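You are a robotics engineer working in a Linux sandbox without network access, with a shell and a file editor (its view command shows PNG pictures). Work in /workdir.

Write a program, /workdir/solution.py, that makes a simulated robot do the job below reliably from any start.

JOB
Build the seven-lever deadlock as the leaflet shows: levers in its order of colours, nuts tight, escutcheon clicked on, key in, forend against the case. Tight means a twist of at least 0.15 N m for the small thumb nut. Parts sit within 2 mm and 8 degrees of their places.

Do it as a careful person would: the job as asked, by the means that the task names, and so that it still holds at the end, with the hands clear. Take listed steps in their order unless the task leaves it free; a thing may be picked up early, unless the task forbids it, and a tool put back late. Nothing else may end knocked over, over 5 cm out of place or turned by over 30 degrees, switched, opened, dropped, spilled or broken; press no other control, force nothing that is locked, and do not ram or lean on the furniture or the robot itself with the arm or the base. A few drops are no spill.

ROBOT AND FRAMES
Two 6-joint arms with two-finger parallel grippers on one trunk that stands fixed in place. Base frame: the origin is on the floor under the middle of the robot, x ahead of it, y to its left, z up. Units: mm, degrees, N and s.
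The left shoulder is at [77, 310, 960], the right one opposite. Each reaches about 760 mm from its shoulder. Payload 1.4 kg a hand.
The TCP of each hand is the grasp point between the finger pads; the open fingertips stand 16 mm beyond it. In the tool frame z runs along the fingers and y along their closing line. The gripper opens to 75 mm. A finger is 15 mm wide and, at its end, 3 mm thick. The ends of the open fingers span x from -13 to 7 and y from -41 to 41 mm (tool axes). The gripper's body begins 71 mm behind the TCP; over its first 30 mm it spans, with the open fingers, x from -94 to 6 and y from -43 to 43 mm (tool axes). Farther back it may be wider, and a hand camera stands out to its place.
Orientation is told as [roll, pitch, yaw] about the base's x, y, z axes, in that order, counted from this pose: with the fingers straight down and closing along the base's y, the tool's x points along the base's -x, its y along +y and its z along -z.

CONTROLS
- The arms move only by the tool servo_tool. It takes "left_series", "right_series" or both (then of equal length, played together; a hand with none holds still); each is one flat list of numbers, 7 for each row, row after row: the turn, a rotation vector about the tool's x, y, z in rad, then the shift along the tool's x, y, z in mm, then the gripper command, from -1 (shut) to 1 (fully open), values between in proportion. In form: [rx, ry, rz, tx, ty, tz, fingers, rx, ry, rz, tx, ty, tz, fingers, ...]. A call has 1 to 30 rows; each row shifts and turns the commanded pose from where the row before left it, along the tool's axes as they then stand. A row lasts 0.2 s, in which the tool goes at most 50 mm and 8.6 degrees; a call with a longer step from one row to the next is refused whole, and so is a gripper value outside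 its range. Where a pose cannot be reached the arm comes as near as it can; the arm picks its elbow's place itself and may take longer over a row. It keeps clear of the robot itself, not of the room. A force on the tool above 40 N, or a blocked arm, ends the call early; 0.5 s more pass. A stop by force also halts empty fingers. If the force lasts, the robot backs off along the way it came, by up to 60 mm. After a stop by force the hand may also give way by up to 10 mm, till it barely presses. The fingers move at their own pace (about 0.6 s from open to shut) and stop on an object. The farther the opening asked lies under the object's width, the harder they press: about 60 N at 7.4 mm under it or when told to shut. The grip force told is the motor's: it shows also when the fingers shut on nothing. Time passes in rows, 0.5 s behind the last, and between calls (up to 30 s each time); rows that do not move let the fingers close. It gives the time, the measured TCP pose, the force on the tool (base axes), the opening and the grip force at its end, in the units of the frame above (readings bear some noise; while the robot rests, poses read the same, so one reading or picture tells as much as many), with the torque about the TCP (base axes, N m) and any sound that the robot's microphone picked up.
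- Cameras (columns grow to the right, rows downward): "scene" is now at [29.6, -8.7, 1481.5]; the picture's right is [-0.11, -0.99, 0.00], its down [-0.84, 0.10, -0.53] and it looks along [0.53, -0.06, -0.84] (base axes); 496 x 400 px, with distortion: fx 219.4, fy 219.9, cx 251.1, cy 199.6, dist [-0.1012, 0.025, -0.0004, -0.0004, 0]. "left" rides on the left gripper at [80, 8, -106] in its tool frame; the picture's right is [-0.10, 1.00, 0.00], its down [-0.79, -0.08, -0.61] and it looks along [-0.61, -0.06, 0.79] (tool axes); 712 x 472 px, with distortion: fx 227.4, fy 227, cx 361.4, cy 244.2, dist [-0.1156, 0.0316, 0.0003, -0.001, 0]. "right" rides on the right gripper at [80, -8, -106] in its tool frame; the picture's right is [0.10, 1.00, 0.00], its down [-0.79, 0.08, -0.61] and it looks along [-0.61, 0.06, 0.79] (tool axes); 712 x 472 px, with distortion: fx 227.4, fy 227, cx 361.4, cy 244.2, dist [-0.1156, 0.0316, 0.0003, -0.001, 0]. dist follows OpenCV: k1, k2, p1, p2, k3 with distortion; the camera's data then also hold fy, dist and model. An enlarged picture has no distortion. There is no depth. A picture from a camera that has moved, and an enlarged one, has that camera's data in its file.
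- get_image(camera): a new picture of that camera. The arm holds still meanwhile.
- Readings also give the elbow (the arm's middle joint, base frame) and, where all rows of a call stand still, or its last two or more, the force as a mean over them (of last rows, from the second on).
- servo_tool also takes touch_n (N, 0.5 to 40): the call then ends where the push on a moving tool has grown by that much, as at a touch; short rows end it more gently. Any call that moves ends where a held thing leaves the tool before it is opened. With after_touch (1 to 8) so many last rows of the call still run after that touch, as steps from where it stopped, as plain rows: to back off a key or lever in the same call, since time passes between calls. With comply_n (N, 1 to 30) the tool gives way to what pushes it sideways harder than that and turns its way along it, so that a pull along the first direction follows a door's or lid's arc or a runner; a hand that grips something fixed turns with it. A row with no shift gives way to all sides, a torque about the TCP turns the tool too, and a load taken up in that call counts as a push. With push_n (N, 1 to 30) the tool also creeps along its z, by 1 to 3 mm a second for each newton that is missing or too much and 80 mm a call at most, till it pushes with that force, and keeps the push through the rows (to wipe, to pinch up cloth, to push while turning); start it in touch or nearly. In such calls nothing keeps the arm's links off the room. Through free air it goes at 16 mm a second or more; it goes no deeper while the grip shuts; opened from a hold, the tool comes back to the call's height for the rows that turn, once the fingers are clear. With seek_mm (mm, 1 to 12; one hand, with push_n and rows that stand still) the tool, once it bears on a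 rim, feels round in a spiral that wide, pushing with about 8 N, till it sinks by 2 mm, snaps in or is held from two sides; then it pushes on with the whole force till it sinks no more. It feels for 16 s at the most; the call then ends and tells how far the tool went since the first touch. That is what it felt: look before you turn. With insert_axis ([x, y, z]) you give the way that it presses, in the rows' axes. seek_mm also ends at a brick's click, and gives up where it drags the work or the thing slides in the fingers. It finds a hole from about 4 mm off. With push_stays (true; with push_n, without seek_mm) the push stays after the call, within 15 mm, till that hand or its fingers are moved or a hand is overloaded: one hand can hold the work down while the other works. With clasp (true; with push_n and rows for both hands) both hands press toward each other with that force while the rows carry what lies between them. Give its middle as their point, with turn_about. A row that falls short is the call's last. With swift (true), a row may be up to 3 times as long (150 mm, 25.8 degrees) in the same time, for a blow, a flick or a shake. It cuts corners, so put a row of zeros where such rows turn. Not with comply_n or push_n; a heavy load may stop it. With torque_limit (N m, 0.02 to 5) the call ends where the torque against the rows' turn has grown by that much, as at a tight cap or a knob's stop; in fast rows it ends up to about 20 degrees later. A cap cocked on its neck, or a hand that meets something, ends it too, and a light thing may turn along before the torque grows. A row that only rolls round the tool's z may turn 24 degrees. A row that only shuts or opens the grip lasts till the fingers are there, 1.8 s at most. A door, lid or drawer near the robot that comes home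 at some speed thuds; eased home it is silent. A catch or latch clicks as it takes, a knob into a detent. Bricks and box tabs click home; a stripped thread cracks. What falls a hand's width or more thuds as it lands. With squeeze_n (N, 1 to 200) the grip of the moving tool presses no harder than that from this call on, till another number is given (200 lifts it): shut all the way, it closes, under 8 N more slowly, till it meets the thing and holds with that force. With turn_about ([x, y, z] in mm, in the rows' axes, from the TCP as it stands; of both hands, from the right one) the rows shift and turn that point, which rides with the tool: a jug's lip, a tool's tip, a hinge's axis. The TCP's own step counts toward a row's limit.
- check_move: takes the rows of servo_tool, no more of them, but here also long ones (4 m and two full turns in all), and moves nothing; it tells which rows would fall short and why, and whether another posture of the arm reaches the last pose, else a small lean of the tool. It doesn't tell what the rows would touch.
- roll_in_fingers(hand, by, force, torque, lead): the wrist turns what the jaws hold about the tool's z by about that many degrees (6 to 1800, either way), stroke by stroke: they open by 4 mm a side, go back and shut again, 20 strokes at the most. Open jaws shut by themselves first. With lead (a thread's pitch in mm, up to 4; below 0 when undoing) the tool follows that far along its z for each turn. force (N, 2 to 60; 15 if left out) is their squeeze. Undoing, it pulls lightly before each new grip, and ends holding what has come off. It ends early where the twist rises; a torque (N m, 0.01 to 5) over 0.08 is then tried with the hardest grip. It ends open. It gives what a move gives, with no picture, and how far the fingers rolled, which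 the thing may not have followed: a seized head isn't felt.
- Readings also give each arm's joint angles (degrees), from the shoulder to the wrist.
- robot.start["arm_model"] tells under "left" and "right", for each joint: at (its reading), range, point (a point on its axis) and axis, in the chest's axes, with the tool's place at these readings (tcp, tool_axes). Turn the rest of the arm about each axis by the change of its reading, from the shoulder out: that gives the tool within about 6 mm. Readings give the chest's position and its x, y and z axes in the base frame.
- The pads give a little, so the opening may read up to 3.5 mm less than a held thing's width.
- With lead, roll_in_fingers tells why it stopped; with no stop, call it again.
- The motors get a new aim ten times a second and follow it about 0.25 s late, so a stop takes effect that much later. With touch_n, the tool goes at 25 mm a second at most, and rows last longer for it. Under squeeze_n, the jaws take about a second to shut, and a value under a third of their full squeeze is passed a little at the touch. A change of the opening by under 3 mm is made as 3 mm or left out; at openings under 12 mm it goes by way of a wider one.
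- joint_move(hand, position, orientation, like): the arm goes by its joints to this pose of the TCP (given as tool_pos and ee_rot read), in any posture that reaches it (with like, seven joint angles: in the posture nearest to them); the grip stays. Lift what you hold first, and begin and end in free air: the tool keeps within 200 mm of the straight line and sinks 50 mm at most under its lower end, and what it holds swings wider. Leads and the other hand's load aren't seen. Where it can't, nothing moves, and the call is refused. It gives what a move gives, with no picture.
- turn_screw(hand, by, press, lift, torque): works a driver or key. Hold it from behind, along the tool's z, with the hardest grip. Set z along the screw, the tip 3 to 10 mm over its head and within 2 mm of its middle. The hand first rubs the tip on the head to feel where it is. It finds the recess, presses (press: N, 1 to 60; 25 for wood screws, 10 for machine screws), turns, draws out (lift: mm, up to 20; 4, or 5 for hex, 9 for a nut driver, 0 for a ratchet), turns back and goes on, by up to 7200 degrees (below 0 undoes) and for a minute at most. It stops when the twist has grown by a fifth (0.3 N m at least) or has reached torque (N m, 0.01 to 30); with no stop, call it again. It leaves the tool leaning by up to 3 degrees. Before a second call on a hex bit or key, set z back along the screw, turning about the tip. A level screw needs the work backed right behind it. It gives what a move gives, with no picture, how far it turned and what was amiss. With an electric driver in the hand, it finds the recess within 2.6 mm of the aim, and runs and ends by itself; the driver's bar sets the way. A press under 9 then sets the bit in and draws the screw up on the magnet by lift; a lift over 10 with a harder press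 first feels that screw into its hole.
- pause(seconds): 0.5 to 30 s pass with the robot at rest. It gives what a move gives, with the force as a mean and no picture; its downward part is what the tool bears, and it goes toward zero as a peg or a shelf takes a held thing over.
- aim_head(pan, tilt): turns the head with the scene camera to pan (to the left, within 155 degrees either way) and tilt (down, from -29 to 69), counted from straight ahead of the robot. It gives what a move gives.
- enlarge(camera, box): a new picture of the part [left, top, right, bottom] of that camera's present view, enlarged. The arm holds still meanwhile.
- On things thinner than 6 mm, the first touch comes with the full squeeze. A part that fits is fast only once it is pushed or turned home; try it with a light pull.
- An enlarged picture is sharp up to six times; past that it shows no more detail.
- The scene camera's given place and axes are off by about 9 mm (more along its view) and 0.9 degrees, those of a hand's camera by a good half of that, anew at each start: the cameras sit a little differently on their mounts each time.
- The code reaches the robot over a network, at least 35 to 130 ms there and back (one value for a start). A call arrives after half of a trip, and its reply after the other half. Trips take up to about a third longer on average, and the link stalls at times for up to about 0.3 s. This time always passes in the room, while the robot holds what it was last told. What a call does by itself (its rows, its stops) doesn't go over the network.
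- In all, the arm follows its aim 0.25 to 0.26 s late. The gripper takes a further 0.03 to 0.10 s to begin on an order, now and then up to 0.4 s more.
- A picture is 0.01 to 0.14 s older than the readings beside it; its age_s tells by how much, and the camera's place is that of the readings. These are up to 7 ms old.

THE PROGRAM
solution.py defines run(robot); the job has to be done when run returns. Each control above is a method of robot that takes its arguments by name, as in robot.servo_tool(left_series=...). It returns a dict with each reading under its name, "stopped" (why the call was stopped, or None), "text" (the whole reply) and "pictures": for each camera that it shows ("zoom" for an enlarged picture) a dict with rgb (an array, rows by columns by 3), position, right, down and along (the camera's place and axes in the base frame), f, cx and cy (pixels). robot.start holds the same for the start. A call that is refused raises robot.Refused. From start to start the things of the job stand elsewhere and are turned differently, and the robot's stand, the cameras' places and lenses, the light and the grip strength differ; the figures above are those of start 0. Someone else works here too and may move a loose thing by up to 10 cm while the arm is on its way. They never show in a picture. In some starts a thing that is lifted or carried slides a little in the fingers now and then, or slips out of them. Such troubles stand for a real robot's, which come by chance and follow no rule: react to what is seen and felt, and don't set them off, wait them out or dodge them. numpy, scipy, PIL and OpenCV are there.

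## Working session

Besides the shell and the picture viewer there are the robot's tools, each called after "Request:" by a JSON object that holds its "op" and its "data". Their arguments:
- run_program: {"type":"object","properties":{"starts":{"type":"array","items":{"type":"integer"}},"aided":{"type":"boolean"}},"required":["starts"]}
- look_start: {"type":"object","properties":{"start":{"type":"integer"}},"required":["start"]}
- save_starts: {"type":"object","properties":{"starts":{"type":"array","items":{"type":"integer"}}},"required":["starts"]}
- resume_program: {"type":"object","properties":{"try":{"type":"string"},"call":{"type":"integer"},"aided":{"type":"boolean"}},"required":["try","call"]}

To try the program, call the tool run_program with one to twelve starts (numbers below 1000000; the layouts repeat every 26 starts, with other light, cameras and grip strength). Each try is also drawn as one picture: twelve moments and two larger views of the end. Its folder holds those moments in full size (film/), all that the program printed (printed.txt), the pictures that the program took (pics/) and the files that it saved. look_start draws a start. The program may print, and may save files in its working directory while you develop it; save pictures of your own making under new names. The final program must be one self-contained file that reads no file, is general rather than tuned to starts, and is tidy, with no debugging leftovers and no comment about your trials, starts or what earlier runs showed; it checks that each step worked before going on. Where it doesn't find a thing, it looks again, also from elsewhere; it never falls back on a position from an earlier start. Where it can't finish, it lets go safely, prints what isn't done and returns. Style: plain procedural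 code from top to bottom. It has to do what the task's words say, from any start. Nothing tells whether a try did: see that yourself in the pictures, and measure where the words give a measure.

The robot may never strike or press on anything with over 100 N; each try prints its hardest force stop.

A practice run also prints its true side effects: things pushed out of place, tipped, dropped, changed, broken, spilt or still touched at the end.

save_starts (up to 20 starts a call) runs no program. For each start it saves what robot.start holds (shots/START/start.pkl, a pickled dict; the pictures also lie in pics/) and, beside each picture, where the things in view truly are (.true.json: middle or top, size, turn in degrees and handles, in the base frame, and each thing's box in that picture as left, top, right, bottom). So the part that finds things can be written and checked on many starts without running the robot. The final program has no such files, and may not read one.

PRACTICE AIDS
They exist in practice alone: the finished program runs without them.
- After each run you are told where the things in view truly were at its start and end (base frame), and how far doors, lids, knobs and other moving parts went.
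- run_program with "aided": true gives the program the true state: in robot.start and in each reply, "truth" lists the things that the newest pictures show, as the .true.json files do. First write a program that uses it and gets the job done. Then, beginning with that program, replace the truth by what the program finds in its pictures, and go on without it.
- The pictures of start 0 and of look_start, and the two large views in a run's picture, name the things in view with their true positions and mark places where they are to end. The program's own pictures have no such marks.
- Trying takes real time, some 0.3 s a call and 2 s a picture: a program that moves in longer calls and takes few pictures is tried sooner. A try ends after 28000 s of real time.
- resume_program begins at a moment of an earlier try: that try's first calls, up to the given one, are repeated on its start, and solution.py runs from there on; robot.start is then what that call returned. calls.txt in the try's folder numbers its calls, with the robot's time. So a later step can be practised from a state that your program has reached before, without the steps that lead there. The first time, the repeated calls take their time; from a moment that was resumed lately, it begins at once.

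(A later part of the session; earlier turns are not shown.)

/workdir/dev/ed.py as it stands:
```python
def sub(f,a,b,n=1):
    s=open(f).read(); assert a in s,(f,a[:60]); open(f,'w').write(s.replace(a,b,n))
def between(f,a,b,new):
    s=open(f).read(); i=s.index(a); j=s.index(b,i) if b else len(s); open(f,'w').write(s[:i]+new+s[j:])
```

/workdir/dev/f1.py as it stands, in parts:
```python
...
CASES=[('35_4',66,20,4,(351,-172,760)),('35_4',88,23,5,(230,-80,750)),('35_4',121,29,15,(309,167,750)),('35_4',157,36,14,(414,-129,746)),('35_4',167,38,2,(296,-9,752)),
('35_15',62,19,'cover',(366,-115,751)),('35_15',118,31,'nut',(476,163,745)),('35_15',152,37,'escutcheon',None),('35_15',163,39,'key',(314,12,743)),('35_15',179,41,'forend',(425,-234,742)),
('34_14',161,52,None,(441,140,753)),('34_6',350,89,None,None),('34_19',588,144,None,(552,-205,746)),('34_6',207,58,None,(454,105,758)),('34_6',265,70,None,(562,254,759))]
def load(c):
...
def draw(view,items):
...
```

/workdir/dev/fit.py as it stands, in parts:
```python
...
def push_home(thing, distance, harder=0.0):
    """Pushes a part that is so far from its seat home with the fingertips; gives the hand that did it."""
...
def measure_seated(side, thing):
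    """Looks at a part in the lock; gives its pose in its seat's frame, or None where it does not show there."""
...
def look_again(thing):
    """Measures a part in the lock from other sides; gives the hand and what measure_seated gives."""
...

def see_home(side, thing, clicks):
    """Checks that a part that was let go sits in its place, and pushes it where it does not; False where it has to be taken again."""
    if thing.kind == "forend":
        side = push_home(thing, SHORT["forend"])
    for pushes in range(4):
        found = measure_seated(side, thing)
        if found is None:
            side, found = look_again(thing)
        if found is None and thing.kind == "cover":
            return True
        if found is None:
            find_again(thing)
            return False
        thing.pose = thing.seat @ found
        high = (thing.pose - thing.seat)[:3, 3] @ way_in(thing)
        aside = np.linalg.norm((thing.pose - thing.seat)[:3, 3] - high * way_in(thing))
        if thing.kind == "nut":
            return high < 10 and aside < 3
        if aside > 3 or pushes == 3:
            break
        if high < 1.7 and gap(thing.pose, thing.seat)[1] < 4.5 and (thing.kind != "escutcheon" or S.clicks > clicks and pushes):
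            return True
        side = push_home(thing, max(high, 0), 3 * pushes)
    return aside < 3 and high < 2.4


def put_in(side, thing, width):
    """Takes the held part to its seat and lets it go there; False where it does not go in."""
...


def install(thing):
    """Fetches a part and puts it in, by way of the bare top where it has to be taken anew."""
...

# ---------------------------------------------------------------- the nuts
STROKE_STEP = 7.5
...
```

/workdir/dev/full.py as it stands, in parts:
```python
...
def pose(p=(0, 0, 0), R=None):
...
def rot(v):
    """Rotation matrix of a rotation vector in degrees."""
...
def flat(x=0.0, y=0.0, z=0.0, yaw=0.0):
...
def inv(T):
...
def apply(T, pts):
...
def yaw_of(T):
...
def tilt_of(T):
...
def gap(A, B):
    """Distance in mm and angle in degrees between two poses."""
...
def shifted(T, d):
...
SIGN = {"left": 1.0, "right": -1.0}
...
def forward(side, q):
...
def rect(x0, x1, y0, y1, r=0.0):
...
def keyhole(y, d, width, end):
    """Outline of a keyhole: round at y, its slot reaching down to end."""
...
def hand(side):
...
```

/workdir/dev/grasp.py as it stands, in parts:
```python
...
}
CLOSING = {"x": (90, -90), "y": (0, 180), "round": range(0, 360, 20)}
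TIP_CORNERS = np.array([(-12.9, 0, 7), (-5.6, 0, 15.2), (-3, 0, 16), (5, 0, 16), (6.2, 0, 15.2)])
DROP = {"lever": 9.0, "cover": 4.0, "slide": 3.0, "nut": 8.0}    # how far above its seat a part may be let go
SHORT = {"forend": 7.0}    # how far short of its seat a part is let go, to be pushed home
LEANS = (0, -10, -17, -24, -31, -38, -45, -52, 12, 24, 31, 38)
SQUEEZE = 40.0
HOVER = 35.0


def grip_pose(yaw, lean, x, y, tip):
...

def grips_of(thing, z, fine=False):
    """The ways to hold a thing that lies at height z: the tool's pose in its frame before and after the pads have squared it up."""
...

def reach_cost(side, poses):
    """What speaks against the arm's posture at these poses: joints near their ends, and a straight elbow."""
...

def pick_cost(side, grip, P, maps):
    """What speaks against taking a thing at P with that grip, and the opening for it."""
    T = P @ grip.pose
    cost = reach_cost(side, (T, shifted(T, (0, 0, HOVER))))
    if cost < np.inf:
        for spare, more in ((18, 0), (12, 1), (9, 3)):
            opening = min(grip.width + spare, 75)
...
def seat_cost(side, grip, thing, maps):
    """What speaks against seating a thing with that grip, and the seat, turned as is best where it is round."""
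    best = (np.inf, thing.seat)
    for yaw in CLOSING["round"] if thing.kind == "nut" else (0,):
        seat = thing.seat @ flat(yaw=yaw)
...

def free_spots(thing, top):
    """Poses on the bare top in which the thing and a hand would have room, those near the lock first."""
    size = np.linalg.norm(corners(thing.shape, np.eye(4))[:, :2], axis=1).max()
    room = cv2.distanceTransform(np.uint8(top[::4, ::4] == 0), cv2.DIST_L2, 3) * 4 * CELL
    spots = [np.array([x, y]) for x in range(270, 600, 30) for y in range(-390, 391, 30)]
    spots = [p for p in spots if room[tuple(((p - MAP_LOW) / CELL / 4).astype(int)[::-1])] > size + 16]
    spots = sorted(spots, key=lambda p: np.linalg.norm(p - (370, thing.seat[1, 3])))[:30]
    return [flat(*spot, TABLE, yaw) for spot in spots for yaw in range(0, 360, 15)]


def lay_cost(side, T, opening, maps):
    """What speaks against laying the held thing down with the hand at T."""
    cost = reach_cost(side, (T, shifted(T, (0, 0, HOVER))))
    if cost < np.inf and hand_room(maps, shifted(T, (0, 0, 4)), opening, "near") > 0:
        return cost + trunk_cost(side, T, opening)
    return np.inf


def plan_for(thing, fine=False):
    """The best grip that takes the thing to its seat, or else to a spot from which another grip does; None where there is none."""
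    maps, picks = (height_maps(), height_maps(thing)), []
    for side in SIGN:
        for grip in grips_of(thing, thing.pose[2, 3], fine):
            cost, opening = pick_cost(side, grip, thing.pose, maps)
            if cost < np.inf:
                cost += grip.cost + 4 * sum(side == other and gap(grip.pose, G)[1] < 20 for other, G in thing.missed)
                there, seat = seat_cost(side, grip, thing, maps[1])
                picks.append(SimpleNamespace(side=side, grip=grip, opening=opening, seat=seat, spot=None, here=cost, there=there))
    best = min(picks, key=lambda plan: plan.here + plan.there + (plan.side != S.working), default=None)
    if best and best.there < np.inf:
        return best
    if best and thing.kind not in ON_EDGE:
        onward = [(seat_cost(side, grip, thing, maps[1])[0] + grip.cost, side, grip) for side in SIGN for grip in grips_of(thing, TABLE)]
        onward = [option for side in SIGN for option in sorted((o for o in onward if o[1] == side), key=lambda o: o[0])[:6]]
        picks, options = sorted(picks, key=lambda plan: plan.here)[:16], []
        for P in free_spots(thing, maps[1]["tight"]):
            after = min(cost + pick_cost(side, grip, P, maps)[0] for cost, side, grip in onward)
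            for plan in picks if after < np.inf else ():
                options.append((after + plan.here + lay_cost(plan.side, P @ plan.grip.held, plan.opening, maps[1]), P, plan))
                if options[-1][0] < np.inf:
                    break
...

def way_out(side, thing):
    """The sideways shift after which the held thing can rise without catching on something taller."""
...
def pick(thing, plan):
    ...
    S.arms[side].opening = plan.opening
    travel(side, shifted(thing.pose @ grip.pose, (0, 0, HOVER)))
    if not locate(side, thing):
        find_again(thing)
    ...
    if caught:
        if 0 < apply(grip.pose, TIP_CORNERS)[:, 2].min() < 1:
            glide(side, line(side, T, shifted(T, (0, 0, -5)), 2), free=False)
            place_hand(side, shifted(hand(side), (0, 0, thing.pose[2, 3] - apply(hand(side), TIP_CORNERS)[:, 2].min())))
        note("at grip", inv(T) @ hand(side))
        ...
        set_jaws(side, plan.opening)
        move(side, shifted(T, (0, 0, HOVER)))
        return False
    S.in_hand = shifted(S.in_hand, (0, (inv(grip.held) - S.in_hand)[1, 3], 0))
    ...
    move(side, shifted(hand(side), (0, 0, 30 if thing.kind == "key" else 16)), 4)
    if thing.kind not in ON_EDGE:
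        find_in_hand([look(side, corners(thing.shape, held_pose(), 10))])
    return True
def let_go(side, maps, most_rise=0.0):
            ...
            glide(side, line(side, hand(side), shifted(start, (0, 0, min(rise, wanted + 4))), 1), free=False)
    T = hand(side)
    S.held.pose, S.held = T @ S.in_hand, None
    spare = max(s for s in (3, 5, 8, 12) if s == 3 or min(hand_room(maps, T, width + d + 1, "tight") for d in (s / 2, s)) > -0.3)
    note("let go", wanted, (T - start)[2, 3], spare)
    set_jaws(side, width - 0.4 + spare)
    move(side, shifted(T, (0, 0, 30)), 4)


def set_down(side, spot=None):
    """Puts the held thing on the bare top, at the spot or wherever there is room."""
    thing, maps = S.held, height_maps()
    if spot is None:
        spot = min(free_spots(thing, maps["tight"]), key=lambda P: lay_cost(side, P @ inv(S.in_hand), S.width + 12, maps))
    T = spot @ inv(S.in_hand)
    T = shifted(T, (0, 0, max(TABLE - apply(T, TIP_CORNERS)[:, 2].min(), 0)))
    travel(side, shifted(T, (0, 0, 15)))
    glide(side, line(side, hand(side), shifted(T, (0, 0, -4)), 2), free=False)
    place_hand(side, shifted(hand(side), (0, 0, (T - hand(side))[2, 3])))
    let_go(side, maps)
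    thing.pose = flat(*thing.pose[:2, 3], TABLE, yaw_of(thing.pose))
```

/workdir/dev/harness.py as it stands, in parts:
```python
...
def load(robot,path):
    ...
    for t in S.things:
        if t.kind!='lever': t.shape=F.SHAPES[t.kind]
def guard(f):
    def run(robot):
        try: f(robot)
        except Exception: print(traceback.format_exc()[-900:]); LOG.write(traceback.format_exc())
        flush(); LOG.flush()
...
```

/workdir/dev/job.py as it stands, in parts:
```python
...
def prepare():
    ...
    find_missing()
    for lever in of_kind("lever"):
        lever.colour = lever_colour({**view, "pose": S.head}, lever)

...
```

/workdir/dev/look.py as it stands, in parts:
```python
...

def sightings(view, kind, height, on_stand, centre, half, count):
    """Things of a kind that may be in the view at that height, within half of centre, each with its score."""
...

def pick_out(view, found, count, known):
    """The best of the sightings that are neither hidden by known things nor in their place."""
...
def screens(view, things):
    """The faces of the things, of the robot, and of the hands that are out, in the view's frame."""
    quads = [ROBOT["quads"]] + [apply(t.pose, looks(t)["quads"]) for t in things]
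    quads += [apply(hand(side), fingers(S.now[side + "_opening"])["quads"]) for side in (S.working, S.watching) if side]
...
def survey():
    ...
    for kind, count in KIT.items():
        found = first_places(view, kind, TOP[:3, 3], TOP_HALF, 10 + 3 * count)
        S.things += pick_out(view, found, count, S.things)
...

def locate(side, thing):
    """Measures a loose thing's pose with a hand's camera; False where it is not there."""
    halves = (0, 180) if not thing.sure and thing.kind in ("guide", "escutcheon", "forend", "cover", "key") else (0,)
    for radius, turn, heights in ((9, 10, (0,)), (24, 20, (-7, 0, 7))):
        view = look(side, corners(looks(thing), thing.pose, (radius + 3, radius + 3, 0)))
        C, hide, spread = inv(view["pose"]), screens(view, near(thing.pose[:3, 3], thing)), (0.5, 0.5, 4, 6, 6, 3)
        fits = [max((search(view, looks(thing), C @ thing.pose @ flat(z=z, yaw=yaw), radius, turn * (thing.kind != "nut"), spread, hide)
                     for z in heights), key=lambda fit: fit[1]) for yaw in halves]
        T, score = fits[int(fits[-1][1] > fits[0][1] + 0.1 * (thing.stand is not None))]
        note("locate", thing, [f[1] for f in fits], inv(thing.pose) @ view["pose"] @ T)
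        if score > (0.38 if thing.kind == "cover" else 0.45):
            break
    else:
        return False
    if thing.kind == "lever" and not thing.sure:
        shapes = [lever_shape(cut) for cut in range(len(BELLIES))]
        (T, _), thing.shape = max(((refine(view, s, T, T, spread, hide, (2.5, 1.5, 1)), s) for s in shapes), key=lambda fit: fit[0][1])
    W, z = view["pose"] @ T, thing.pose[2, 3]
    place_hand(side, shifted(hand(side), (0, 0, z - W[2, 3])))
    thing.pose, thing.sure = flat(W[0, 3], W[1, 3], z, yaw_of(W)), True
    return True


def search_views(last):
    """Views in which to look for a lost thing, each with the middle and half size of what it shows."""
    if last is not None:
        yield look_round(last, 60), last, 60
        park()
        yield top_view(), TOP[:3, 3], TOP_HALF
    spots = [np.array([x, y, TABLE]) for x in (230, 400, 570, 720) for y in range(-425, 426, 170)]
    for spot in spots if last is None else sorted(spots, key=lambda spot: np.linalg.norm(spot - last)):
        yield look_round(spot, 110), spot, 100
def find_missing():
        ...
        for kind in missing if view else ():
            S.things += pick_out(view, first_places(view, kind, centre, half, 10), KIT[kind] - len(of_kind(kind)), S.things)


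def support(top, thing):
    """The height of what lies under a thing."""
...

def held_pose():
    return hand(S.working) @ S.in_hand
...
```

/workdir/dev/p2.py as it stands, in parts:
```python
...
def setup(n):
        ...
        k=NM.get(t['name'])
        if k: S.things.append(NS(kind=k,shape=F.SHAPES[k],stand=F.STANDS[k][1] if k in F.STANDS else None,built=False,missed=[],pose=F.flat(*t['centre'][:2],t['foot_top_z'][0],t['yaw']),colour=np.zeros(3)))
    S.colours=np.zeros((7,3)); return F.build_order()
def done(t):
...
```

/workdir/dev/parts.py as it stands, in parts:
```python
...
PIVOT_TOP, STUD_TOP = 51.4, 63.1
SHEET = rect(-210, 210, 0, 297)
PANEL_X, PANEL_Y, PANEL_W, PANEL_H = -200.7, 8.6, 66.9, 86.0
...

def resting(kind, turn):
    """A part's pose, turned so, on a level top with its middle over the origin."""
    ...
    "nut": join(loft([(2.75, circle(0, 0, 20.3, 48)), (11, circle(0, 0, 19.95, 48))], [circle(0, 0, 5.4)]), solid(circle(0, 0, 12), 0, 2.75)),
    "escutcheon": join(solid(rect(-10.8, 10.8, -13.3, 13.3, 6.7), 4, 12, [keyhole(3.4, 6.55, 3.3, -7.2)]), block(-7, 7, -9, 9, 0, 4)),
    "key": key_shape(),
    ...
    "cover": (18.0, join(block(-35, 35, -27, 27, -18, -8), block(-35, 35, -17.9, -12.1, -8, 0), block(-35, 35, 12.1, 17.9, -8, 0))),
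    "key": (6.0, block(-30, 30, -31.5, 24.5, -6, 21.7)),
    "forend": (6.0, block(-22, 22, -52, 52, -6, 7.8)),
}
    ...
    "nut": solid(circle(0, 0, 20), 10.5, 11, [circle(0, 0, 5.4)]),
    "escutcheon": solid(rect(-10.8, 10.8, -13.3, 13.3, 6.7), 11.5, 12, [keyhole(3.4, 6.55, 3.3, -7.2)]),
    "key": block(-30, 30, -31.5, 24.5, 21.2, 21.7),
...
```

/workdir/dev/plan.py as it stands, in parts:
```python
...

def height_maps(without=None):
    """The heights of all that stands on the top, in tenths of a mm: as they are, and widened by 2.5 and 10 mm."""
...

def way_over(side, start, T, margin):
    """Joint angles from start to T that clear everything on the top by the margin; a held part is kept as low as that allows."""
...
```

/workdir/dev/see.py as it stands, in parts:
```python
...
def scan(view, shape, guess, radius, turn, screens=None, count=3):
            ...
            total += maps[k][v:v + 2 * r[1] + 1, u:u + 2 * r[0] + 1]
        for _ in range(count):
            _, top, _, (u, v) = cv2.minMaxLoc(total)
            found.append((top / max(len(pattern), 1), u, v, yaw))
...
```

```bash
cd /workdir/dev; cat > e.py <<'E'
from ed import *
sub('parts.py','''[keyhole(3.4, 6.55, 3.3, -7.2)]), block(-7, 7, -9, 9, 0, 4)),''','''[KEYHOLE]), solid(rect(-7, 7, -9.3, 9.3, 1.5), 0, 4, [KEYHOLE])),''')
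sub('parts.py','''11.5, 12, [keyhole(3.4, 6.55, 3.3, -7.2)]),''','''11.5, 12, [KEYHOLE]),''')
sub('parts.py','''SHEET = rect''','''KEYHOLE = keyhole(3.4, 6.55, 3.3, -7.2)
SHEET = rect''')

# ---- plan
sub('plan.py','''def height_maps(''','''def rest_of(thing):
    """The rest that is nearest to how a part lies."""
    return max(RESTS[thing.kind], key=lambda rest: rest[2, :3] @ thing.pose[2, :3])


def middle_of(thing, T=None):
    return corners(thing.shape, thing.pose if T is None else T).mean(0)


def height_maps(''')

# ---- look
between('look.py','def sightings(','def pick_out(','''def sightings(view, kind, centre, half, count):
    """Things of a kind that may lie in the view as they were laid out, within half of centre, each with its score."""
    C = inv(view["pose"])
    height, stand = STANDS.get(kind, (0.0, None))
    yaw, turn = (0, 0) if kind == "nut" else (-90, 30) if kind == "case" else (-90, 90) if stand and kind != "lever" else (0, 180)
    found = []
    for guess in scan(view, placed(MARKS[kind], flat(yaw=yaw)), C @ flat(*centre[:2], TABLE + height), half, turn, count=count):
        thing = SimpleNamespace(kind=kind, shape=SHAPES[kind], stand=stand, built=kind == "case", sure=False, perched=False, missed=[])
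        shape = stand if kind == "cover" else looks(thing)
        thing.seen, thing.score = search(view, shape, guess @ flat(yaw=yaw), 4, 0, (0.7, 0.7, 3, 5, 5, 6), apply(C, ROBOT["quads"]), 1)
        thing.pose = thing.home = lay_flat(view["pose"], thing, thing.seen, TABLE + height)
        found.append(thing)
    return found


''')
sub('look.py','found = first_places(view, kind, TOP','found = sightings(view, kind, TOP')
sub('look.py','pick_out(view, first_places(view, kind, centre, half, 10)','pick_out(view, sightings(view, kind, centre, half, 10)')
sub('look.py','''    """The faces of the things, of the robot, and of the hands that are out, in the view's frame."""
    quads = [ROBOT["quads"]] + [apply''','''    """The faces of the things, of the empty stands, of the robot and of the hands that are out, in the view's frame."""
    quads = [shape["quads"] for shape in (ROBOT, *S.stands)] + [apply''')
between('look.py','def locate(','def search_views(','''def locate(side, thing):
    """Measures a loose thing's pose with a hand's camera; False where it is not there."""
    rest, sway = rest_of(thing), 5 if thing.perched else 0.5
    shape, L, spread = placed(looks(thing), rest), thing.pose @ inv(rest), (sway, sway, 4, 6, 6, 3)
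    halves = (0, 180) if not thing.sure and thing.kind in ("guide", "escutcheon", "forend", "cover", "key") else (0,)
    for radius, turn, heights in ((9, 10, (0,)), (24, 20, (-7, 0, 7))):
        view = look(side, corners(shape, L, (radius + 3, radius + 3, 0)))
        C, hide = inv(view["pose"]), screens(view, near(L[:3, 3], thing))
        turn *= thing.kind != "nut" or abs(rest[2, 2]) < 0.5
        fits = [max((search(view, shape, C @ L @ flat(z=z, yaw=yaw), radius, turn, spread, hide) for z in heights), key=lambda fit: fit[1])
                for yaw in halves]
        T, score = fits[int(fits[-1][1] > fits[0][1] + 0.1 * (thing.stand is not None))]
        note("locate", thing, [f[1] for f in fits], inv(L) @ view["pose"] @ T)
        if score > least_score(thing):
            break
    else:
        return False
    if thing.kind == "lever" and not thing.sure:
        shapes = [lever_shape(cut) for cut in range(len(BELLIES))]
        (T, _), thing.shape = max(((refine(view, s, T, T, spread, hide, (2.5, 1.5, 1)), s) for s in shapes), key=lambda fit: fit[0][1])
    W = view["pose"] @ T
    if thing.perched:
        error = np.clip(headroom(height_maps(thing)["tight"], apply(W @ rest, surface(thing.shape["quads"], 2.0))), -2, 2)
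    else:
        W, error = flat(*W[:3, 3], yaw_of(W)), W[2, 3] - L[2, 3]
    place_hand(side, shifted(hand(side), (0, 0, -error)))
    thing.pose, thing.sure = shifted(W, (0, 0, -error)) @ rest, True
    return True


''')
sub('look.py','''def locate(side, thing):''','''def least_score(thing):
    """The share of a thing's outline that has to be found: less for the clear cover and the shiny key."""
    return 0.38 if thing.kind in ("cover", "key") else 0.45


def locate(side, thing):''')
sub('look.py','yield look_round(last, 60), last, 60','yield look_round(last, 90), last, 80')
between('look.py','def support(','def held_pose(','''def lying_fits(view, thing, centre, half, tilts, guesses=()):
    """The poses in which a loose part may lie within half of centre, on the top or on something else, the likeliest first."""
    C, top, own = inv(view["pose"]), height_maps(thing)["tight"], surface(thing.shape["quads"], 3.0)
    hide, twins = screens(view, []), [t for t in of_kind(thing.kind) if t is not thing]
    around = centre + np.mgrid[-1:1:41j, -1:1:41j, 0:1].reshape(3, -1).T * np.r_[np.ones(2) * half + 30, 0]
    heights = TABLE + np.arange(0, min(centre[2] - TABLE - headroom(top, around) + 8, 65), 16)

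    def is_twin(W):
        return any(np.linalg.norm((W - t.pose)[:2, 3]) < 6 and (t.kind == "nut" or abs(W[:3, 0] @ t.pose[:3, 0]) > 0.995) for t in twins)

    def fit(W, rest):
        perched = headroom(top, apply(W, own) * (1, 1, 0)) < -TABLE - 1
        shape, L, sway = placed(looks(thing), rest), C @ W @ inv(rest), 12 if perched else 1
        T, score = refine(view, shape, L, L, (sway, sway, 5, 5, 5, 6), hide)
        W, shown = view["pose"] @ T @ rest, len(outline(view, shape, T, hide)[0])
        possible = abs(headroom(top, apply(W, own))) < 8 and (perched or tilt_of(view["pose"] @ T) < 6)
        if possible and score > least_score(thing) and shown > 0.5 * len(outline(view, shape, T, margin=-1e4)[0]) and not is_twin(W):
            fits.append(SimpleNamespace(pose=W, score=score, perched=perched, worth=(score - 0.2) * np.sqrt(shown * T[2, 3] / view["f"])))

    fits = []
    for W in guesses:
        fit(W, rest_of(SimpleNamespace(kind=thing.kind, pose=W)))
    for rest, tilt, height in product(RESTS[thing.kind][:None if thing.sure or thing.kind != "lever" else 1], tilts, heights):
        Q = pose(R=rot((*tilt, 0))) @ rest
        poses = [view["pose"] @ T @ Q for T in scan(view, placed(looks(thing), Q), C @ flat(*centre[:2], height), half, 180, count=12)]
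        for W in [W for W in poses if abs(headroom(top, apply(W, own))) < 14 and not is_twin(W)][:3]:
            fit(W, rest)
    return sorted(fits, key=lambda found: -found.worth)


def look_closely(thing, T, other_eye):
    """A close view of a part that may lie at T, from another side than other_eye; None where no hand can have one."""
    maps, spots, options = height_maps(), apply(T, surface(thing.shape["quads"], 5.0)), []
    middle = middle_of(thing, T)
    quads = np.concatenate([shape["quads"] for shape in (ROBOT, *S.stands, *[placed(looks(t), t.pose) for t in near(middle, thing)])])
    for side, distance in product(SIGN, (55, 90)):
        for q in viewpoints(side, middle, maps, distance):
            C = forward(side, q) @ S.arms[side].mount
            P = apply(inv(C), spots)
            P = P[~hidden(P, apply(inv(C), quads))]
            if len(P) > 3 and trunk_cost(side, forward(side, q), 75) < np.inf:
                a, b = (v / np.linalg.norm(v) for v in (C[:3, 3] - middle, other_eye - middle))
                area = cv2.contourArea(cv2.convexHull(np.float32(P[:, :2] / P[:, 2:])))
                options.append((area * min(0.3 + np.linalg.norm(a - b), 0.8) * (1 + (side == S.working)), side, q))
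    if not options:
        return None
    _, side, q = max(options, key=lambda option: option[0])
    S.arms[side].opening = 75.0
    travel(side, forward(side, q), 25)
    return look(side, corners(thing.shape, T, 16))


def confirm(thing, T, first_eye):
    """Looks closely whether a lost part lies at about T, and takes its pose where it does."""
    thing.pose, last = T, thing.pose
    view = look_closely(thing, T, first_eye)
    fits = lying_fits(view, thing, middle_of(thing), 20, TILTS[:1], [T]) if view else []
    if fits and fits[0].perched:
        fits = lying_fits(view, thing, middle_of(thing), 20, TILTS[1:], [fits[0].pose])
    note("confirm", thing, T, [(f.score, f.worth, f.pose) for f in fits[:2]])
    if not fits or fits[0].score < least_score(thing) + 0.06 or np.linalg.norm(middle_of(thing, fits[0].pose) - middle_of(thing)) > 15:
        thing.pose = last
        return False
    thing.pose, thing.perched, thing.missed = fits[0].pose, fits[0].perched, []
    if not thing.perched:
        L = thing.pose @ inv(rest_of(thing))
        thing.pose = flat(*L[:2, 3], TABLE, yaw_of(L)) @ rest_of(thing)
    return True


def find_again(thing):
    """Looks for a part that is not where it was: round that place, on the whole top, then everywhere from close by."""
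    last, tried = middle_of(thing), []
    if thing.stand is not None:
        S.stands.append(placed(thing.stand, thing.pose))
        thing.home, thing.stand = thing.pose, None
    for view, centre, half in search_views(last):
        for tilts, least in ((TILTS[:1], least_score(thing) + 0.2), (TILTS, 0)) if view else ():
            fits = lying_fits(view, thing, centre, half, tilts, [thing.home])
            note("lying", thing, [(f.score, f.worth, f.pose) for f in fits[:3]])
            for _ in range(2):
                fits = [f for f in fits if f.score > least and all(np.linalg.norm(middle_of(thing, f.pose) - p) > 12 for p in tried)]
                if fits:
                    if confirm(thing, fits[0].pose, view["pose"][:3, 3]):
                        note("found again", thing, thing.pose, thing.perched)
                        return
                    tried.append(middle_of(thing, fits[0].pose))
    raise Stuck(f"the {thing.kind} is nowhere to be seen")


''')
sub('look.py','''KIT = {''','''TILTS = [(0, 0), (0, -15), (0, 15), (0, -30), (0, 30), (-22, 0), (22, 0), *product((-20, 20), repeat=2)]    # of a part that leans on something
KIT = {''')
# trunk_cost moves to plan
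s=open('grasp.py').read(); i=s.index('def reach_cost('); j=s.index('def pick_cost('); blk=s[i:j]; open('grasp.py','w').write(s[:i]+s[j:])
sub('plan.py','def way_over(',blk+'def way_over(')
sub('parts.py','''    "key": (6.0, block(-30, 30, -31.5, 24.5, -6, 21.7)),
    "forend": (6.0, block(-22, 22, -52, 52, -6, 7.8)),''','''    "key": (6.0, socket(rect(-30, 30, -31.5, 24.5), 21.7, rect(-6, 6, -13, 6))),
    "forend": (6.0, socket(rect(-22, 22, -52, 52), 7.8, rect(-5, 5, -48, 48))),''')
sub('parts.py','''def resting(''','''def socket(outline, height, hole):
    """A stand with a hole that a part stands in; only its outer edges are sought in pictures."""
    hollow = join(solid(outline, -6, 0), solid(outline, 0, height, [hole]))
    return {**solid(outline, -6, height), "quads": hollow["quads"]}


def resting(''')
E
python3 e.py; python3 build.py; cat > f2.py <<'E'
from f1 import *
ims=[]
for c in CASES:
    view,t,tr=load(c); t.sure=True; t0=time.time(); centre=tr+(20,-15,0)
    if t.kind!='lever': t.shape=SHAPES[t.kind]
    for tl in (TILTS[:1],TILTS):
        fits=lying_fits(view,t,centre,80,tl); print(c[:3],t.kind,f'{time.time()-t0:.0f}s',end=' ')
        good=[f for f in fits if np.linalg.norm(middle_of(t,f.pose)-tr)<12]; bad=[f for f in fits if np.linalg.norm(middle_of(t,f.pose)-tr)>=12]
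        for nm,l in(('ok',good[:3]),('BAD',bad[:2])): print(nm,' | '.join('s%.2f w%.1f t%.0f%s'%(f.score,f.worth,tilt_of(f.pose),'P'*bool(f.perched)) for f in l),end='  ')
        print(flush=True)
        if fits and fits[0].score>least_score(t)+.2: break
    ims.append(cv2.resize(draw(view,[(t.shape,inv(view['pose'])@l[0].pose) for l in (good,bad) if l]),(498,330),interpolation=cv2.INTER_AREA))
cv2.imwrite('/workdir/pics/m.png',np.vstack([np.hstack(ims[i:i+3]) for i in range(0,15,3)]))
E
timeout 560 python3 f2.py
```

```text
2087 lines
('35_4', 66, 20) cover 2s ok s0.73 w6.6 t1P | s0.60 w4.9 t180P | s0.58 w4.6 t0P  BAD   
('35_4', 88, 23) slide 16s ok s0.78 w6.9 t142 | s0.77 w6.9 t142 | s0.77 w6.8 t142  BAD   
('35_4', 121, 29) nut 4s ok s0.65 w2.4 t90  BAD   
('35_4', 121, 29) nut 81s ok s0.65 w2.4 t90  BAD s0.50 w1.7 t67P | s0.49 w1.7 t114P  
('35_4', 157, 36) escutcheon 17s ok s0.67 w4.3 t180 | s0.68 w3.7 t0 | s0.55 w3.3 t180  BAD s0.66 w2.9 t100P | s0.50 w2.1 t97P  
('35_4', 167, 38) key 15s ok s0.50 w2.5 t87  BAD   
('35_4', 167, 38) key 273s ok s0.50 w2.5 t87  BAD   
('35_15', 62, 19) cover 2s ok s0.38 w2.3 t5P  BAD s0.39 w2.5 t12P  
('35_15', 62, 19) cover 27s ok s0.43 w3.0 t17P | s0.42 w2.5 t18P | s0.38 w2.3 t5P  BAD s0.45 w3.2 t170P | s0.44 w3.2 t11P  
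('35_15', 118, 31) nut 1s ok s0.62 w2.5 t180 | s0.62 w2.5 t180 | s0.62 w2.5 t180  BAD   
('35_15', 118, 31) nut 19s ok s0.62 w2.5 t180 | s0.62 w2.5 t180 | s0.62 w2.5 t180  BAD s0.72 w2.3 t151P | s0.70 w2.3 t151P  
('35_15', 152, 37) escutcheon 5s ok   BAD s0.72 w3.9 t0 | s0.46 w2.3 t180  
('35_15', 163, 39) key 2s ok s0.50 w2.7 t90 | s0.44 w2.2 t90  BAD s0.50 w2.0 t90 | s0.40 w1.4 t90  
('35_15', 163, 39) key 33s ok s0.50 w2.7 t90 | s0.44 w2.2 t90  BAD s0.50 w2.0 t90 | s0.40 w1.4 t90  
('35_15', 179, 41) forend 12s ok s0.79 w7.0 t90 | s0.79 w7.0 t90 | s0.68 w5.7 t90  BAD s0.54 w4.0 t90  
('34_14', 161, 52) lever 3s ok   BAD s0.47 w2.5 t9P | s0.45 w2.3 t170P  
('34_14', 161, 52) lever 17s ok   BAD s0.68 w4.3 t24P | s0.66 w4.0 t23P  
('34_6', 350, 89) cover 13s ok s0.55 w4.7 t1P | s0.46 w3.6 t179P | s0.44 w3.2 t179P  BAD   
```

```bash
cd /workdir/dev; cat > e.py <<'E'
from ed import *
sub('look.py','''    heights = TABLE + np.arange(0, min(centre[2] - TABLE - headroom(top, around) + 8, 65), 16)
''','''    highest = min(centre[2] - headroom(top, around), TABLE + RIM + COVER)
''')
sub('look.py','''    for rest, tilt, height in product(RESTS[thing.kind][:None if thing.sure or thing.kind != "lever" else 1], tilts, heights):
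        Q = pose(R=rot((*tilt, 0))) @ rest
        poses = [view["pose"] @ T @ Q for T in scan(view, placed(looks(thing), Q), C @ flat(*centre[:2], height), half, 180, count=12)]
        for W in [W for W in poses if abs(headroom(top, apply(W, own))) < 14 and not is_twin(W)][:3]:
            fit(W, rest)
''','''    for rest, tilt in product(RESTS[thing.kind][thing.kind == "key":None if thing.sure or thing.kind != "lever" else 1], tilts):
        Q = pose(R=rot((*tilt, 0))) @ rest
        for height in np.arange(TABLE + 8 * any(tilt), highest + 8, 20 if any(tilt) else 17):
            poses = [view["pose"] @ T @ Q for T in scan(view, placed(looks(thing), Q), C @ flat(*centre[:2], height), half, 180, count=12)]
            for W in [W for W in poses if abs(headroom(top, apply(W, own))) < 14 and not is_twin(W)][:3]:
                fit(W, rest)
''')
sub('look.py','least_score(thing) + 0.2), (TILTS, 0))','least_score(thing) + 0.1), (TILTS, 0))')
sub('look.py',''' + 0.06 or np.linalg.norm(middle_of(thing, fits[0].pose) - middle_of(thing)) > 15:''',''' + 0.06:''')
sub('see.py','''        for _ in range(count):
            _, top''','''        for _ in range(min(count, 8)):
            _, top''') if False else None
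E
python3 e.py; python3 build.py; cat > f3.py <<'E'
from f1 import *
import cProfile,pstats
view,t,tr=load(CASES[4]); t.sure=True
cProfile.run('lying_fits(view,t,tr,80,TILTS[:2])','/tmp/p'); pstats.Stats('/tmp/p').sort_stats('cumtime').print_stats(12)
E
python3 f3.py | cut -c1-150 | tail -18
```

```text
2088 lines
   Ordered by: cumulative time
   List reduced from 247 to 12 due to restriction <12>

   ncalls  tottime  percall  cumtime  percall filename:lineno(function)
        1    0.000    0.000   14.961   14.961 {built-in method builtins.exec}
        1    0.000    0.000   14.960   14.960 <string>:1(<module>)
        1    0.009    0.009   14.960   14.960 /workdir/dev/full.py:1260(lying_fits)
       15    5.640    0.376   12.480    0.832 /workdir/dev/full.py:541(scan)
     1552    0.454    0.000    4.954    0.003 /workdir/dev/full.py:433(outline)
     1552    1.506    0.001    3.484    0.002 /workdir/dev/full.py:416(hidden)
       29    0.003    0.000    1.757    0.061 /workdir/dev/full.py:1270(fit)
       29    0.000    0.000    1.594    0.055 /workdir/dev/full.py:521(refine)
       29    0.064    0.002    1.594    0.055 /workdir/dev/full.py:494(refine_in)
       15    0.159    0.011    1.155    0.077 /workdir/dev/full.py:526(plane_edges)
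    28917    0.833    0.000    0.833    0.000 {method 'reduce' of 'numpy.ufunc' objects}
      435    0.036    0.000    0.766    0.002 /workdir/dev/full.py:487(edge_rows)
```

```bash
cd /workdir/dev; cat > e.py <<'E'
from ed import *
sub('grasp.py','''CLOSING = {''','''# For a part that lies turned over: the point that the pads close on, the axis that they close along, and the width there.
SITES = {
    "guide": [((0, 0, 11), 0, 16), ((0, 0, 11), 1, 18)],
    "slide": [((-5.5, 0, 15), 0, 4.9)],
    "lever": [((23, 0, 1.3), 1, 24), ((-11, 0, 1.3), 1, 24), ((0, -2.5, 1.3), 0, 62)],
    "cover": [((x, 0, 2), 1, 58) for x in (-25, 0, 25)],
    "nut": [((0, 0, 7), 0, 20.5), ((0, 0, 7), 1, 20.5)],
    "escutcheon": [((0, 0, 8), 0, 21.6), ((0, 0, 8), 1, 26.6)],
    "key": [((0, 0, 29), 1, 5.5), ((0, 0, 56), 0, 3.7)],
    "forend": [((0, -23.75, 13.75), 1, 40.5), ((0, 33.75, 13.75), 1, 20.5), ((0, -10, 17), 2, 34)],
}
CLOSING = {''')
sub('grasp.py','''"nut": 8.0}    # how far above its seat a part may be let go
''','''"nut": 8.0, "key": 18.0}    # how far above its seat a part may be let go
TIPPING = {"lever": 78, "cover": 78, "forend": 2}    # from how many degrees off a rest a part still falls into it, if not 12
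''')
between('grasp.py','def grips_of(','def pick_cost(','''def grips_of(thing, rest, z, fine=False):
    """The ways to hold a part that lies in that rest at height z: the tool's pose in its frame before and after the pads square it up."""
    upright, grips = rest[2, 2] == 1, []
    twists = (0, -12, 12, -22, 22, -32, 32) if fine and upright and thing.kind in ("guide", "slide", "escutcheon", "nut") else (0,)
    leans = range(-56, 44, 3) if fine else LEANS if upright else (0, -20, 20, -35, -47, 35, 41)
    sites = GRIPS[thing.kind] if upright else [(*apply(rest, p) - (0, 0, 7.5), "xy"[int(abs(rest[1, axis]) > 0.5)], width, 0)
                                               for p, axis, width in SITES[thing.kind] if abs(rest[2, axis]) < 0.1]
    if thing.perched and z > TABLE:
        sites = [(x, y, low, axis, width, cost + 2 * (low > -2)) for x, y, tip, axis, width, cost in sites for low in {max(tip, -2), max(tip, 0.6)}]
    for x, y, tip, axis, width, cost in sites:
        spot = (x, y, max(tip, TABLE + 0.4 - z))
        grips += [SimpleNamespace(pose=inv(rest) @ grip_pose(yaw + twist, lean, *spot), held=inv(rest) @ grip_pose(yaw, lean, *spot), width=width,
                                  cost=cost + lean_cost(lean) * (1 if upright else 0.3) + 0.2 * abs(twist), grounded=0 < spot[2] < 0.5)
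                  for yaw in CLOSING[axis] for lean in leans for twist in twists]
    return grips


def hover_over(T):
    """The pose above T from which the hand's camera looks well down on what lies there."""
    return shifted(T, (0, 0, max(HOVER, 95 - T[2, :3] @ (80, 0, -106))))


''')
sub('grasp.py','''    cost = reach_cost(side, (T, shifted(T, (0, 0, HOVER))))
    if cost < np.inf:
        for spare''','''    cost = reach_cost(side, (T, hover_over(T)))
    if cost < np.inf:
        for spare''')
between('grasp.py','def free_spots(','def way_out(','''def free_spots(thing, top):
    """Places among the kit's things where the bare top has room for a part and a hand, those near the lock and the part first."""
    size = np.linalg.norm(np.ptp(corners(thing.shape, np.eye(4)), axis=0)) / 2
    room = cv2.distanceTransform(np.uint8(top[::4, ::4] == 0), cv2.DIST_L2, 3) * 4 * CELL
    spots = [np.array(p) for p in product(range(240, 620, 30), range(-420, 421, 30)) if cv2.pointPolygonTest(S.ground, p, True) > size / 2]
    spots = [p for p in spots if room[tuple(((p - MAP_LOW) / CELL / 4).astype(int)[::-1])] > size + 16]
    spots = sorted(spots, key=lambda p: np.linalg.norm(p - (370, thing.seat[1, 3])) + 0.5 * np.linalg.norm(p - thing.pose[:2, 3]))
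    return [flat(*spot, TABLE, yaw) for spot in spots[:12] + spots[12::4] for yaw in range(0, 360, 15)]


def lay_pose(thing, held, rest):
    """The pose on a level top, with the hand clear of it, from which a part that is held so settles into that rest; None where there is none."""
    own = thing.shape["quads"].reshape(-1, 3)
    if abs((rest @ held)[2, 1]) < 0.2 and not (thing.kind == "key" and rest[2, 2] == 1):
        for angle in range(0, TIPPING.get(thing.kind, 12) + 1, 1 if thing.kind == "forend" else 3):
            T = rest @ held
            P = T @ pose(R=rot((0, -np.sign(T[2, 0]) * angle, 0))) @ inv(held)
            points = apply(P, own)
            P = shifted(P, -np.r_[points[:, :2].min(0) / 2 + points[:, :2].max(0) / 2, points[:, 2].min()])
            if apply(P @ held, BODY_POINTS)[:, 2].min() > 5:
                return P
    return None


def lay_cost(side, T, opening, maps):
    """What speaks against laying the held thing down with the hand at T."""
    cost = reach_cost(side, (T, shifted(T @ flat(z=-BACK_OFF), (0, 0, 30))))
    if cost < np.inf and hand_room(maps, shifted(T, (0, 0, 4)), opening, "near") > 0:
        return cost + trunk_cost(side, T @ flat(z=-BACK_OFF), opening)
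    return np.inf


def onward_grips(thing, rest, maps):
    """Each hand's best grips on a part that lies in that rest on the top, by which it can be seated or turned nearer to upright."""
    options = []
    for side in SIGN:
        costs = []
        for grip in grips_of(thing, rest, TABLE):
            turns = [15 * (2 - R[2, 2]) for R in RESTS[thing.kind] if R[2, 2] > rest[2, 2] + 0.1 and lay_pose(thing, grip.held, R) is not None]
            costs.append((grip.cost + min([seat_cost(side, grip, thing, maps)[0], *turns]), side, grip))
        options += [option for option in sorted(costs, key=lambda option: option[0])[:6] if option[0] < np.inf]
    return options


def plan_by_spot(thing, picks, maps):
    """The best of the picks with a pose on the top from which another grip takes the part further; None where there is none."""
    spots, options, now = free_spots(thing, maps[1]["tight"]), [], rest_of(thing)
    for rest in RESTS[thing.kind]:
        lays = [(plan, lay_pose(thing, plan.grip.held, rest)) for plan in picks if rest is now or rest[2, 2] > now[2, 2] + 0.1]
        lays = [(plan, P) for plan, P in lays if P is not None][:16]
        onward = onward_grips(thing, rest, maps[1]) if lays else []
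        for L in spots if onward else ():
            after = min([cost + pick_cost(side, grip, L @ rest, maps)[0] for cost, side, grip in onward] + [np.inf if rest is now else 45])
            for plan, P in lays if after < np.inf else ():
                cost = 40 * (1 - rest[2, 2]) + after + plan.here + lay_cost(plan.side, L @ P @ plan.grip.held, plan.opening, maps[1])
                if cost < np.inf:
                    options.append((cost, L @ P, plan))
                    break
    if not options:
        return None
    _, spot, plan = min(options, key=lambda option: option[0])
    plan.spot = spot
    return plan


def plan_for(thing, fine=False):
    """The best grip that takes the thing to its seat, or else to a spot on its way there; None where there is none."""
    maps, rest, picks = (height_maps(), height_maps(thing)), rest_of(thing), []
    for side in SIGN:
        for grip in grips_of(thing, rest, (thing.pose @ inv(rest))[2, 3], fine):
            cost, opening = pick_cost(side, grip, thing.pose, maps)
            if cost < np.inf:
                cost += grip.cost + 4 * sum(side == other and gap(grip.pose, G)[1] < 20 for other, G in thing.missed)
                there, seat = seat_cost(side, grip, thing, maps[1])
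                picks.append(SimpleNamespace(side=side, grip=grip, opening=opening, seat=seat, spot=None, here=cost, there=there))
    best = min(picks, key=lambda plan: plan.here + plan.there + (plan.side != S.working), default=None)
    if best and best.there == np.inf:
        best = plan_by_spot(thing, sorted(picks, key=lambda plan: plan.here), maps)
    return best if best or fine else plan_for(thing, True)


''')
sub('grasp.py','''HOVER = 35.0
''','''HOVER = 35.0
BACK_OFF = 18.0
''')
sub('grasp.py','''    best = (np.inf, thing.seat)
    for yaw in CLOSING["round"] if thing.kind == "nut" else (0,):''','''    best = (np.inf, thing.seat)
    for yaw in () if not grip.seats else CLOSING["round"] if thing.kind == "nut" else (0,):''')
sub('grasp.py','''grounded=0 < spot[2] < 0.5)''','''grounded=0 < spot[2] < 0.5,
                                  seats=upright or thing.kind == "key")''')
sub('grasp.py','travel(side, shifted(thing.pose @ grip.pose, (0, 0, HOVER)))\n','''travel(side, hover_over(thing.pose @ grip.pose))
    if thing.perched and np.linalg.norm((thing.pose - of_kind("case")[0].pose)[:2, 3]) < 80:
        look_at_lock(side)
''')
sub('grasp.py','''        if 0 < apply(grip.pose, TIP_CORNERS)[:, 2].min() < 1:
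            glide(side, line(side, T, shifted(T, (0, 0, -5)), 2), free=False)
            place_hand(side, shifted(hand(side), (0, 0, thing.pose[2, 3] - apply(hand(side), TIP_CORNERS)[:, 2].min())))''',
'''        if grip.grounded:
            glide(side, line(side, T, shifted(T, (0, 0, -5)), 2), free=False)
            place_hand(side, shifted(hand(side), (0, 0, apply(T, TIP_CORNERS)[:, 2].min() - 0.4 - apply(hand(side), TIP_CORNERS)[:, 2].min())))''')
sub('grasp.py','''        move(side, shifted(T, (0, 0, HOVER)))
        return False''','''        move(side, hover_over(T))
        if len(thing.missed) % 2 == 0:
            find_again(thing)
        return False''')
sub('grasp.py','''        S.stands.append(placed(thing.stand, thing.pose))
    S.held, thing.stand = thing, None''','''        S.stands.append(placed(thing.stand, thing.pose))
    S.held, thing.home, thing.stand = thing, thing.pose, None''')
sub('grasp.py','''    if thing.kind not in ON_EDGE:
        find_in_hand''','''    if grip.seats and thing.kind not in ON_EDGE:
        find_in_hand''')
sub('grasp.py','''    T = hand(side)
    S.held.pose, S.held = T @ S.in_hand, None
''','''    T, thing = hand(side), S.held
    thing.pose, S.held = T @ S.in_hand, None
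''')
sub('grasp.py','''    move(side, shifted(T, (0, 0, 30)), 4)


def set_down''','''    if thing.kind in ON_EDGE and tilt_of(T) < 150:
        T = T @ flat(z=-BACK_OFF)
        move(side, T, 2)
    move(side, shifted(T, (0, 0, 30)), 4)


def set_down''')
between('grasp.py','def set_down(',None,'''def set_down(side, spot=None):
    """Puts the held thing on the bare top, in the given pose or wherever there is room."""
    thing, maps = S.held, height_maps()
    if spot is None:
        lays = [P for P in (lay_pose(thing, inv(S.in_hand), rest) for rest in RESTS[thing.kind]) if P is not None]
        spots = [L @ lays[0] for L in free_spots(thing, maps["tight"])] if lays else []
        spot = min(spots, key=lambda P: lay_cost(side, P @ inv(S.in_hand), S.width + 12, maps), default=thing.home)
    T = spot @ inv(S.in_hand)
    T = shifted(T, (0, 0, max(TABLE - apply(T, TIP_CORNERS)[:, 2].min(), 0)))
    travel(side, shifted(T, (0, 0, 15)))
    move(side, shifted(T, (0, 0, 8)), 2, within=1.5)
    glide(side, line(side, shifted(T, (0, 0, 8)), shifted(T, (0, 0, -4)), 2), free=False)
    note("set down", thing, inv(T) @ hand(side))
    place_hand(side, shifted(hand(side), (0, 0, (T - hand(side))[2, 3])))
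    let_go(side, maps)
    L = thing.pose @ inv(rest_of(thing))
    if tilt_of(L) > 20:
        find_again(thing)
    else:
        thing.pose, thing.perched, thing.missed = flat(*L[:2, 3], TABLE, yaw_of(L)) @ rest_of(thing), False, []
''')
sub('job.py','''    for lever in of_kind("lever"):
        lever.colour''','''    S.ground = cv2.convexHull(np.float32(np.concatenate([corners(looks(t), t.pose)[:, :2] for t in S.things])))
    for lever in of_kind("lever"):
        lever.colour''')

# ---- fit
between('fit.py','def see_home(','def put_in(','''def see_home(side, thing, clicks):
    """Checks that a part that was let go sits in its place, and pushes it where it does not; False where it has to be taken again."""
    for pushes in range(4):
        found = measure_seated(side, thing)
        if found is None:
            side, found = look_again(thing)
        if found is None:
            find_again(thing)
            return False
        thing.pose, thing.perched = thing.seat @ found, True
        high = (thing.pose - thing.seat)[:3, 3] @ way_in(thing)
        aside = np.linalg.norm((thing.pose - thing.seat)[:3, 3] - high * way_in(thing))
        fast = thing.kind != "escutcheon" or S.clicks > clicks and pushes > 0
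        if thing.kind == "nut":
            return high < 10 and aside < 3
        if aside > 3 or pushes == 3:
            break
        if high < 1.7 and gap(thing.pose, thing.seat)[1] < 4.5 and fast:
            return True
        side = push_home(thing, max(high, 0), 3 * pushes)
    return aside < 3 and high < 2.4 and fast


''')
between('fit.py','def install(','# ---------------------------------------------------------------- the nuts','''def after_slip(side, thing):
    """Takes the empty hand clear; True where the part fell right at its seat, else it is looked for."""
    thing.pose, S.held = held_pose(), None
    note("SLIPPED", thing, thing.pose)
    glide(side, [joints(side)], free=False)
    set_jaws(side, S.width + 4)
    move(side, shifted(hand(side), (0, 0, 35)), 4)
    if np.linalg.norm((thing.pose - thing.seat)[:2, 3]) < (12 if thing.kind == "forend" else 5):
        return True
    find_again(thing)
    return False


def install(thing):
    """Fetches a part and puts it in, by way of the bare top where it has to be turned over or taken anew."""
    failures = 0
    for _ in range(24):
        plan = plan_for(thing)
        if plan is None:
            find_again(thing)
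            plan = plan_for(thing)
        if plan is None:
            raise Stuck(f"no hand can take the {thing.kind} to its place")
        side, clicks = plan.side, S.clicks
        note("plan", thing, side, plan.grip.pose, plan.here, plan.there, plan.opening, plan.spot)
        try:
            if not pick(thing, plan):
                continue
            if plan.spot is not None:
                set_down(side, plan.spot)
                continue
            thing.seat = plan.seat
            if not put_in(side, thing, plan.grip.width):
                failures += 1
                if failures == 3:
                    raise Stuck(f"the {thing.kind} does not go in")
                set_down(side)
                continue
            if thing.kind in SHORT:
                side = push_home(thing, SHORT[thing.kind])
        except Slipped:
            if not after_slip(side, thing):
                continue
        if see_home(side, thing, clicks):
            thing.pose, thing.built = shifted(thing.seat, (0, 0, 5.0 * (thing.kind == "nut"))), True
            return
    raise Stuck(f"the {thing.kind} cannot be taken")


''')
sub('p2.py','missed=[],','missed=[],perched=False,sure=True,')
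sub('p2.py','    S.colours=','''    S.watching=None; S.ground=F.cv2.convexHull(np.float32(np.concatenate([F.corners(F.looks(t),t.pose)[:,:2] for t in S.things]+[[(cx+130,cy+200),(cx+130,cy-200)]])))
    S.colours=''')
sub('harness.py','''        if t.kind!='lever': t.shape=F.SHAPES[t.kind]
''','''        if t.kind!='lever': t.shape=F.SHAPES[t.kind]
        vars(t).setdefault('perched',False); vars(t).setdefault('home',t.pose)
        if t.stand is not None: t.stand=F.STANDS[t.kind][1]
    if not hasattr(S,'ground'): S.ground=cv2.convexHull(np.float32(np.concatenate([F.corners(F.looks(t),t.pose)[:,:2] for t in S.things]+[s['quads'].reshape(-1,3)[:,:2] for s in S.stands])))
''')
E
python3 e.py; python3 build.py; cat > p3.py <<'E'
from p2 import *
F.note=lambda *a:None
rng=np.random.default_rng(int(sys.argv[1])); kinds=sys.argv[3:] or list(F.TUMBLES)
for it in range(int(sys.argv[2])):
  for kind in kinds:
    n=int(rng.integers(20)); O=setup(n); t=[t for t in O if t.kind==kind][0]
    for u in O[:[id(u) for u in O].index(id(t))]: done(u)
    if t.stand is not None: S.stands.append(F.placed(t.stand,t.pose)); t.stand=None
    top=F.height_maps(t)['near']; k=int(rng.integers(1,len(F.RESTS[kind]))); a=t.pose[:2,3].copy(); own=F.surface(t.shape['quads'],4)
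    while True:
        p=a+rng.uniform()*(t.seat[:2,3]-a)+rng.normal(0,20,2); t.pose=F.flat(*p,740,rng.uniform(0,360))@F.RESTS[kind][k]
        if F.headroom(top,F.apply(t.pose,own)*(1,1,0))>-741: break
    print(n,kind,k,p.round(),end=': '); t0=time.time()
    for step in range(6):
        pl=F.plan_for(t)
        if pl is None: print('NONE',end=' '); break
        ln=lambda T: np.degrees(np.arctan2(T[2,0],-T[2,2]))
        print(f"{pl.side[0]} {ln(t.pose@pl.grip.pose):.0f}",end='')
        if pl.spot is None: print(f'>seat {ln(pl.seat@pl.grip.pose):.0f}',end=' '); break
        t.pose=pl.spot; R=F.rest_of(t); L=t.pose@F.inv(R); print(f'>{ln(pl.spot@pl.grip.pose):.0f} up{R[2,2]:.0f} off{F.tilt_of(L):.0f} {L[:2,3].round()};',end=' ')
        t.pose=F.flat(*L[:2,3],740,F.yaw_of(L))@R
    print(f'{time.time()-t0:.0f}s',flush=True)
E
timeout 550 python3 p3.py 1 2
```

```text
2169 lines
9 guide 3 [ 489. -157.]: r 0>0 up0 off0 [360.   0.]; l -35>43 up1 off12 [388.  -2.]; l -17>seat -17 29s
1 slide 1 [299. -19.]: l 0>0 up0 off0 [270. -30.]; l 0>0 up0 off0 [270. -60.]; l 0>0 up0 off0 [270.   0.]; l 0>0 up0 off0 [270. -30.]; l 0>0 up0 off0 [270. -60.]; l 0>0 up0 off0 [270.   0.]; 20s
9 lever 1 [448. 127.]: l 0>0 up-1 off0 [360.   0.]; r -47>55 up1 off78 [301.  29.]; l -17>seat -17 20s
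9 cover 1 [384. -89.]: r -35>70 up1 off75 [330.  -2.]; l -24>seat -24 13s
2 nut 1 [ 224. -113.]: r 35>35 up0 off0 [300. -90.]; r 35>-46 up1 off9 [300.  59.]; l 0>seat 0 43s
3 escutcheon 3 [ 395. -229.]: r -47>40 up1 off3 [330. -90.]; l 0>seat 0 22s
2 key 3 [443. -58.]: NONE 1s
2 forend 2 [ 443. -166.]: r 0>0 up0 off0 [ 360. -180.]; r -47>43 up1 off0 [ 360. -180.]; r 0>seat 0 35s
9 guide 2 [ 515. -206.]: r 0>0 up0 off0 [360.   0.]; l -35>43 up1 off12 [388.  -2.]; l -17>seat -17 37s
9 slide 3 [392. -63.]: NONE 1s
11 lever 1 [299.  66.]: l 0>0 up-1 off0 [300.  60.]; r -47>61 up1 off72 [ 359. -361.]; r -10>seat -10 32s
12 cover 1 [ 417. -120.]: l -35>70 up1 off75 [331.  32.]; l -17>seat -17 14s
12 nut 2 [ 388. -120.]: r -35>43 up0 off12 [331. -62.]; r 35>-46 up1 off9 [359.  60.]; l 0>seat 0 36s
1 escutcheon 1 [ 387. -198.]: l -47>40 up1 off3 [300.  90.]; l 0>seat 0 19s
6 key 1 [ 633. -228.]: NONE 0s
5 forend 2 [ 555. -107.]: l -47>43 up1 off0 [390. 240.]; l 0>seat 0 27s
```

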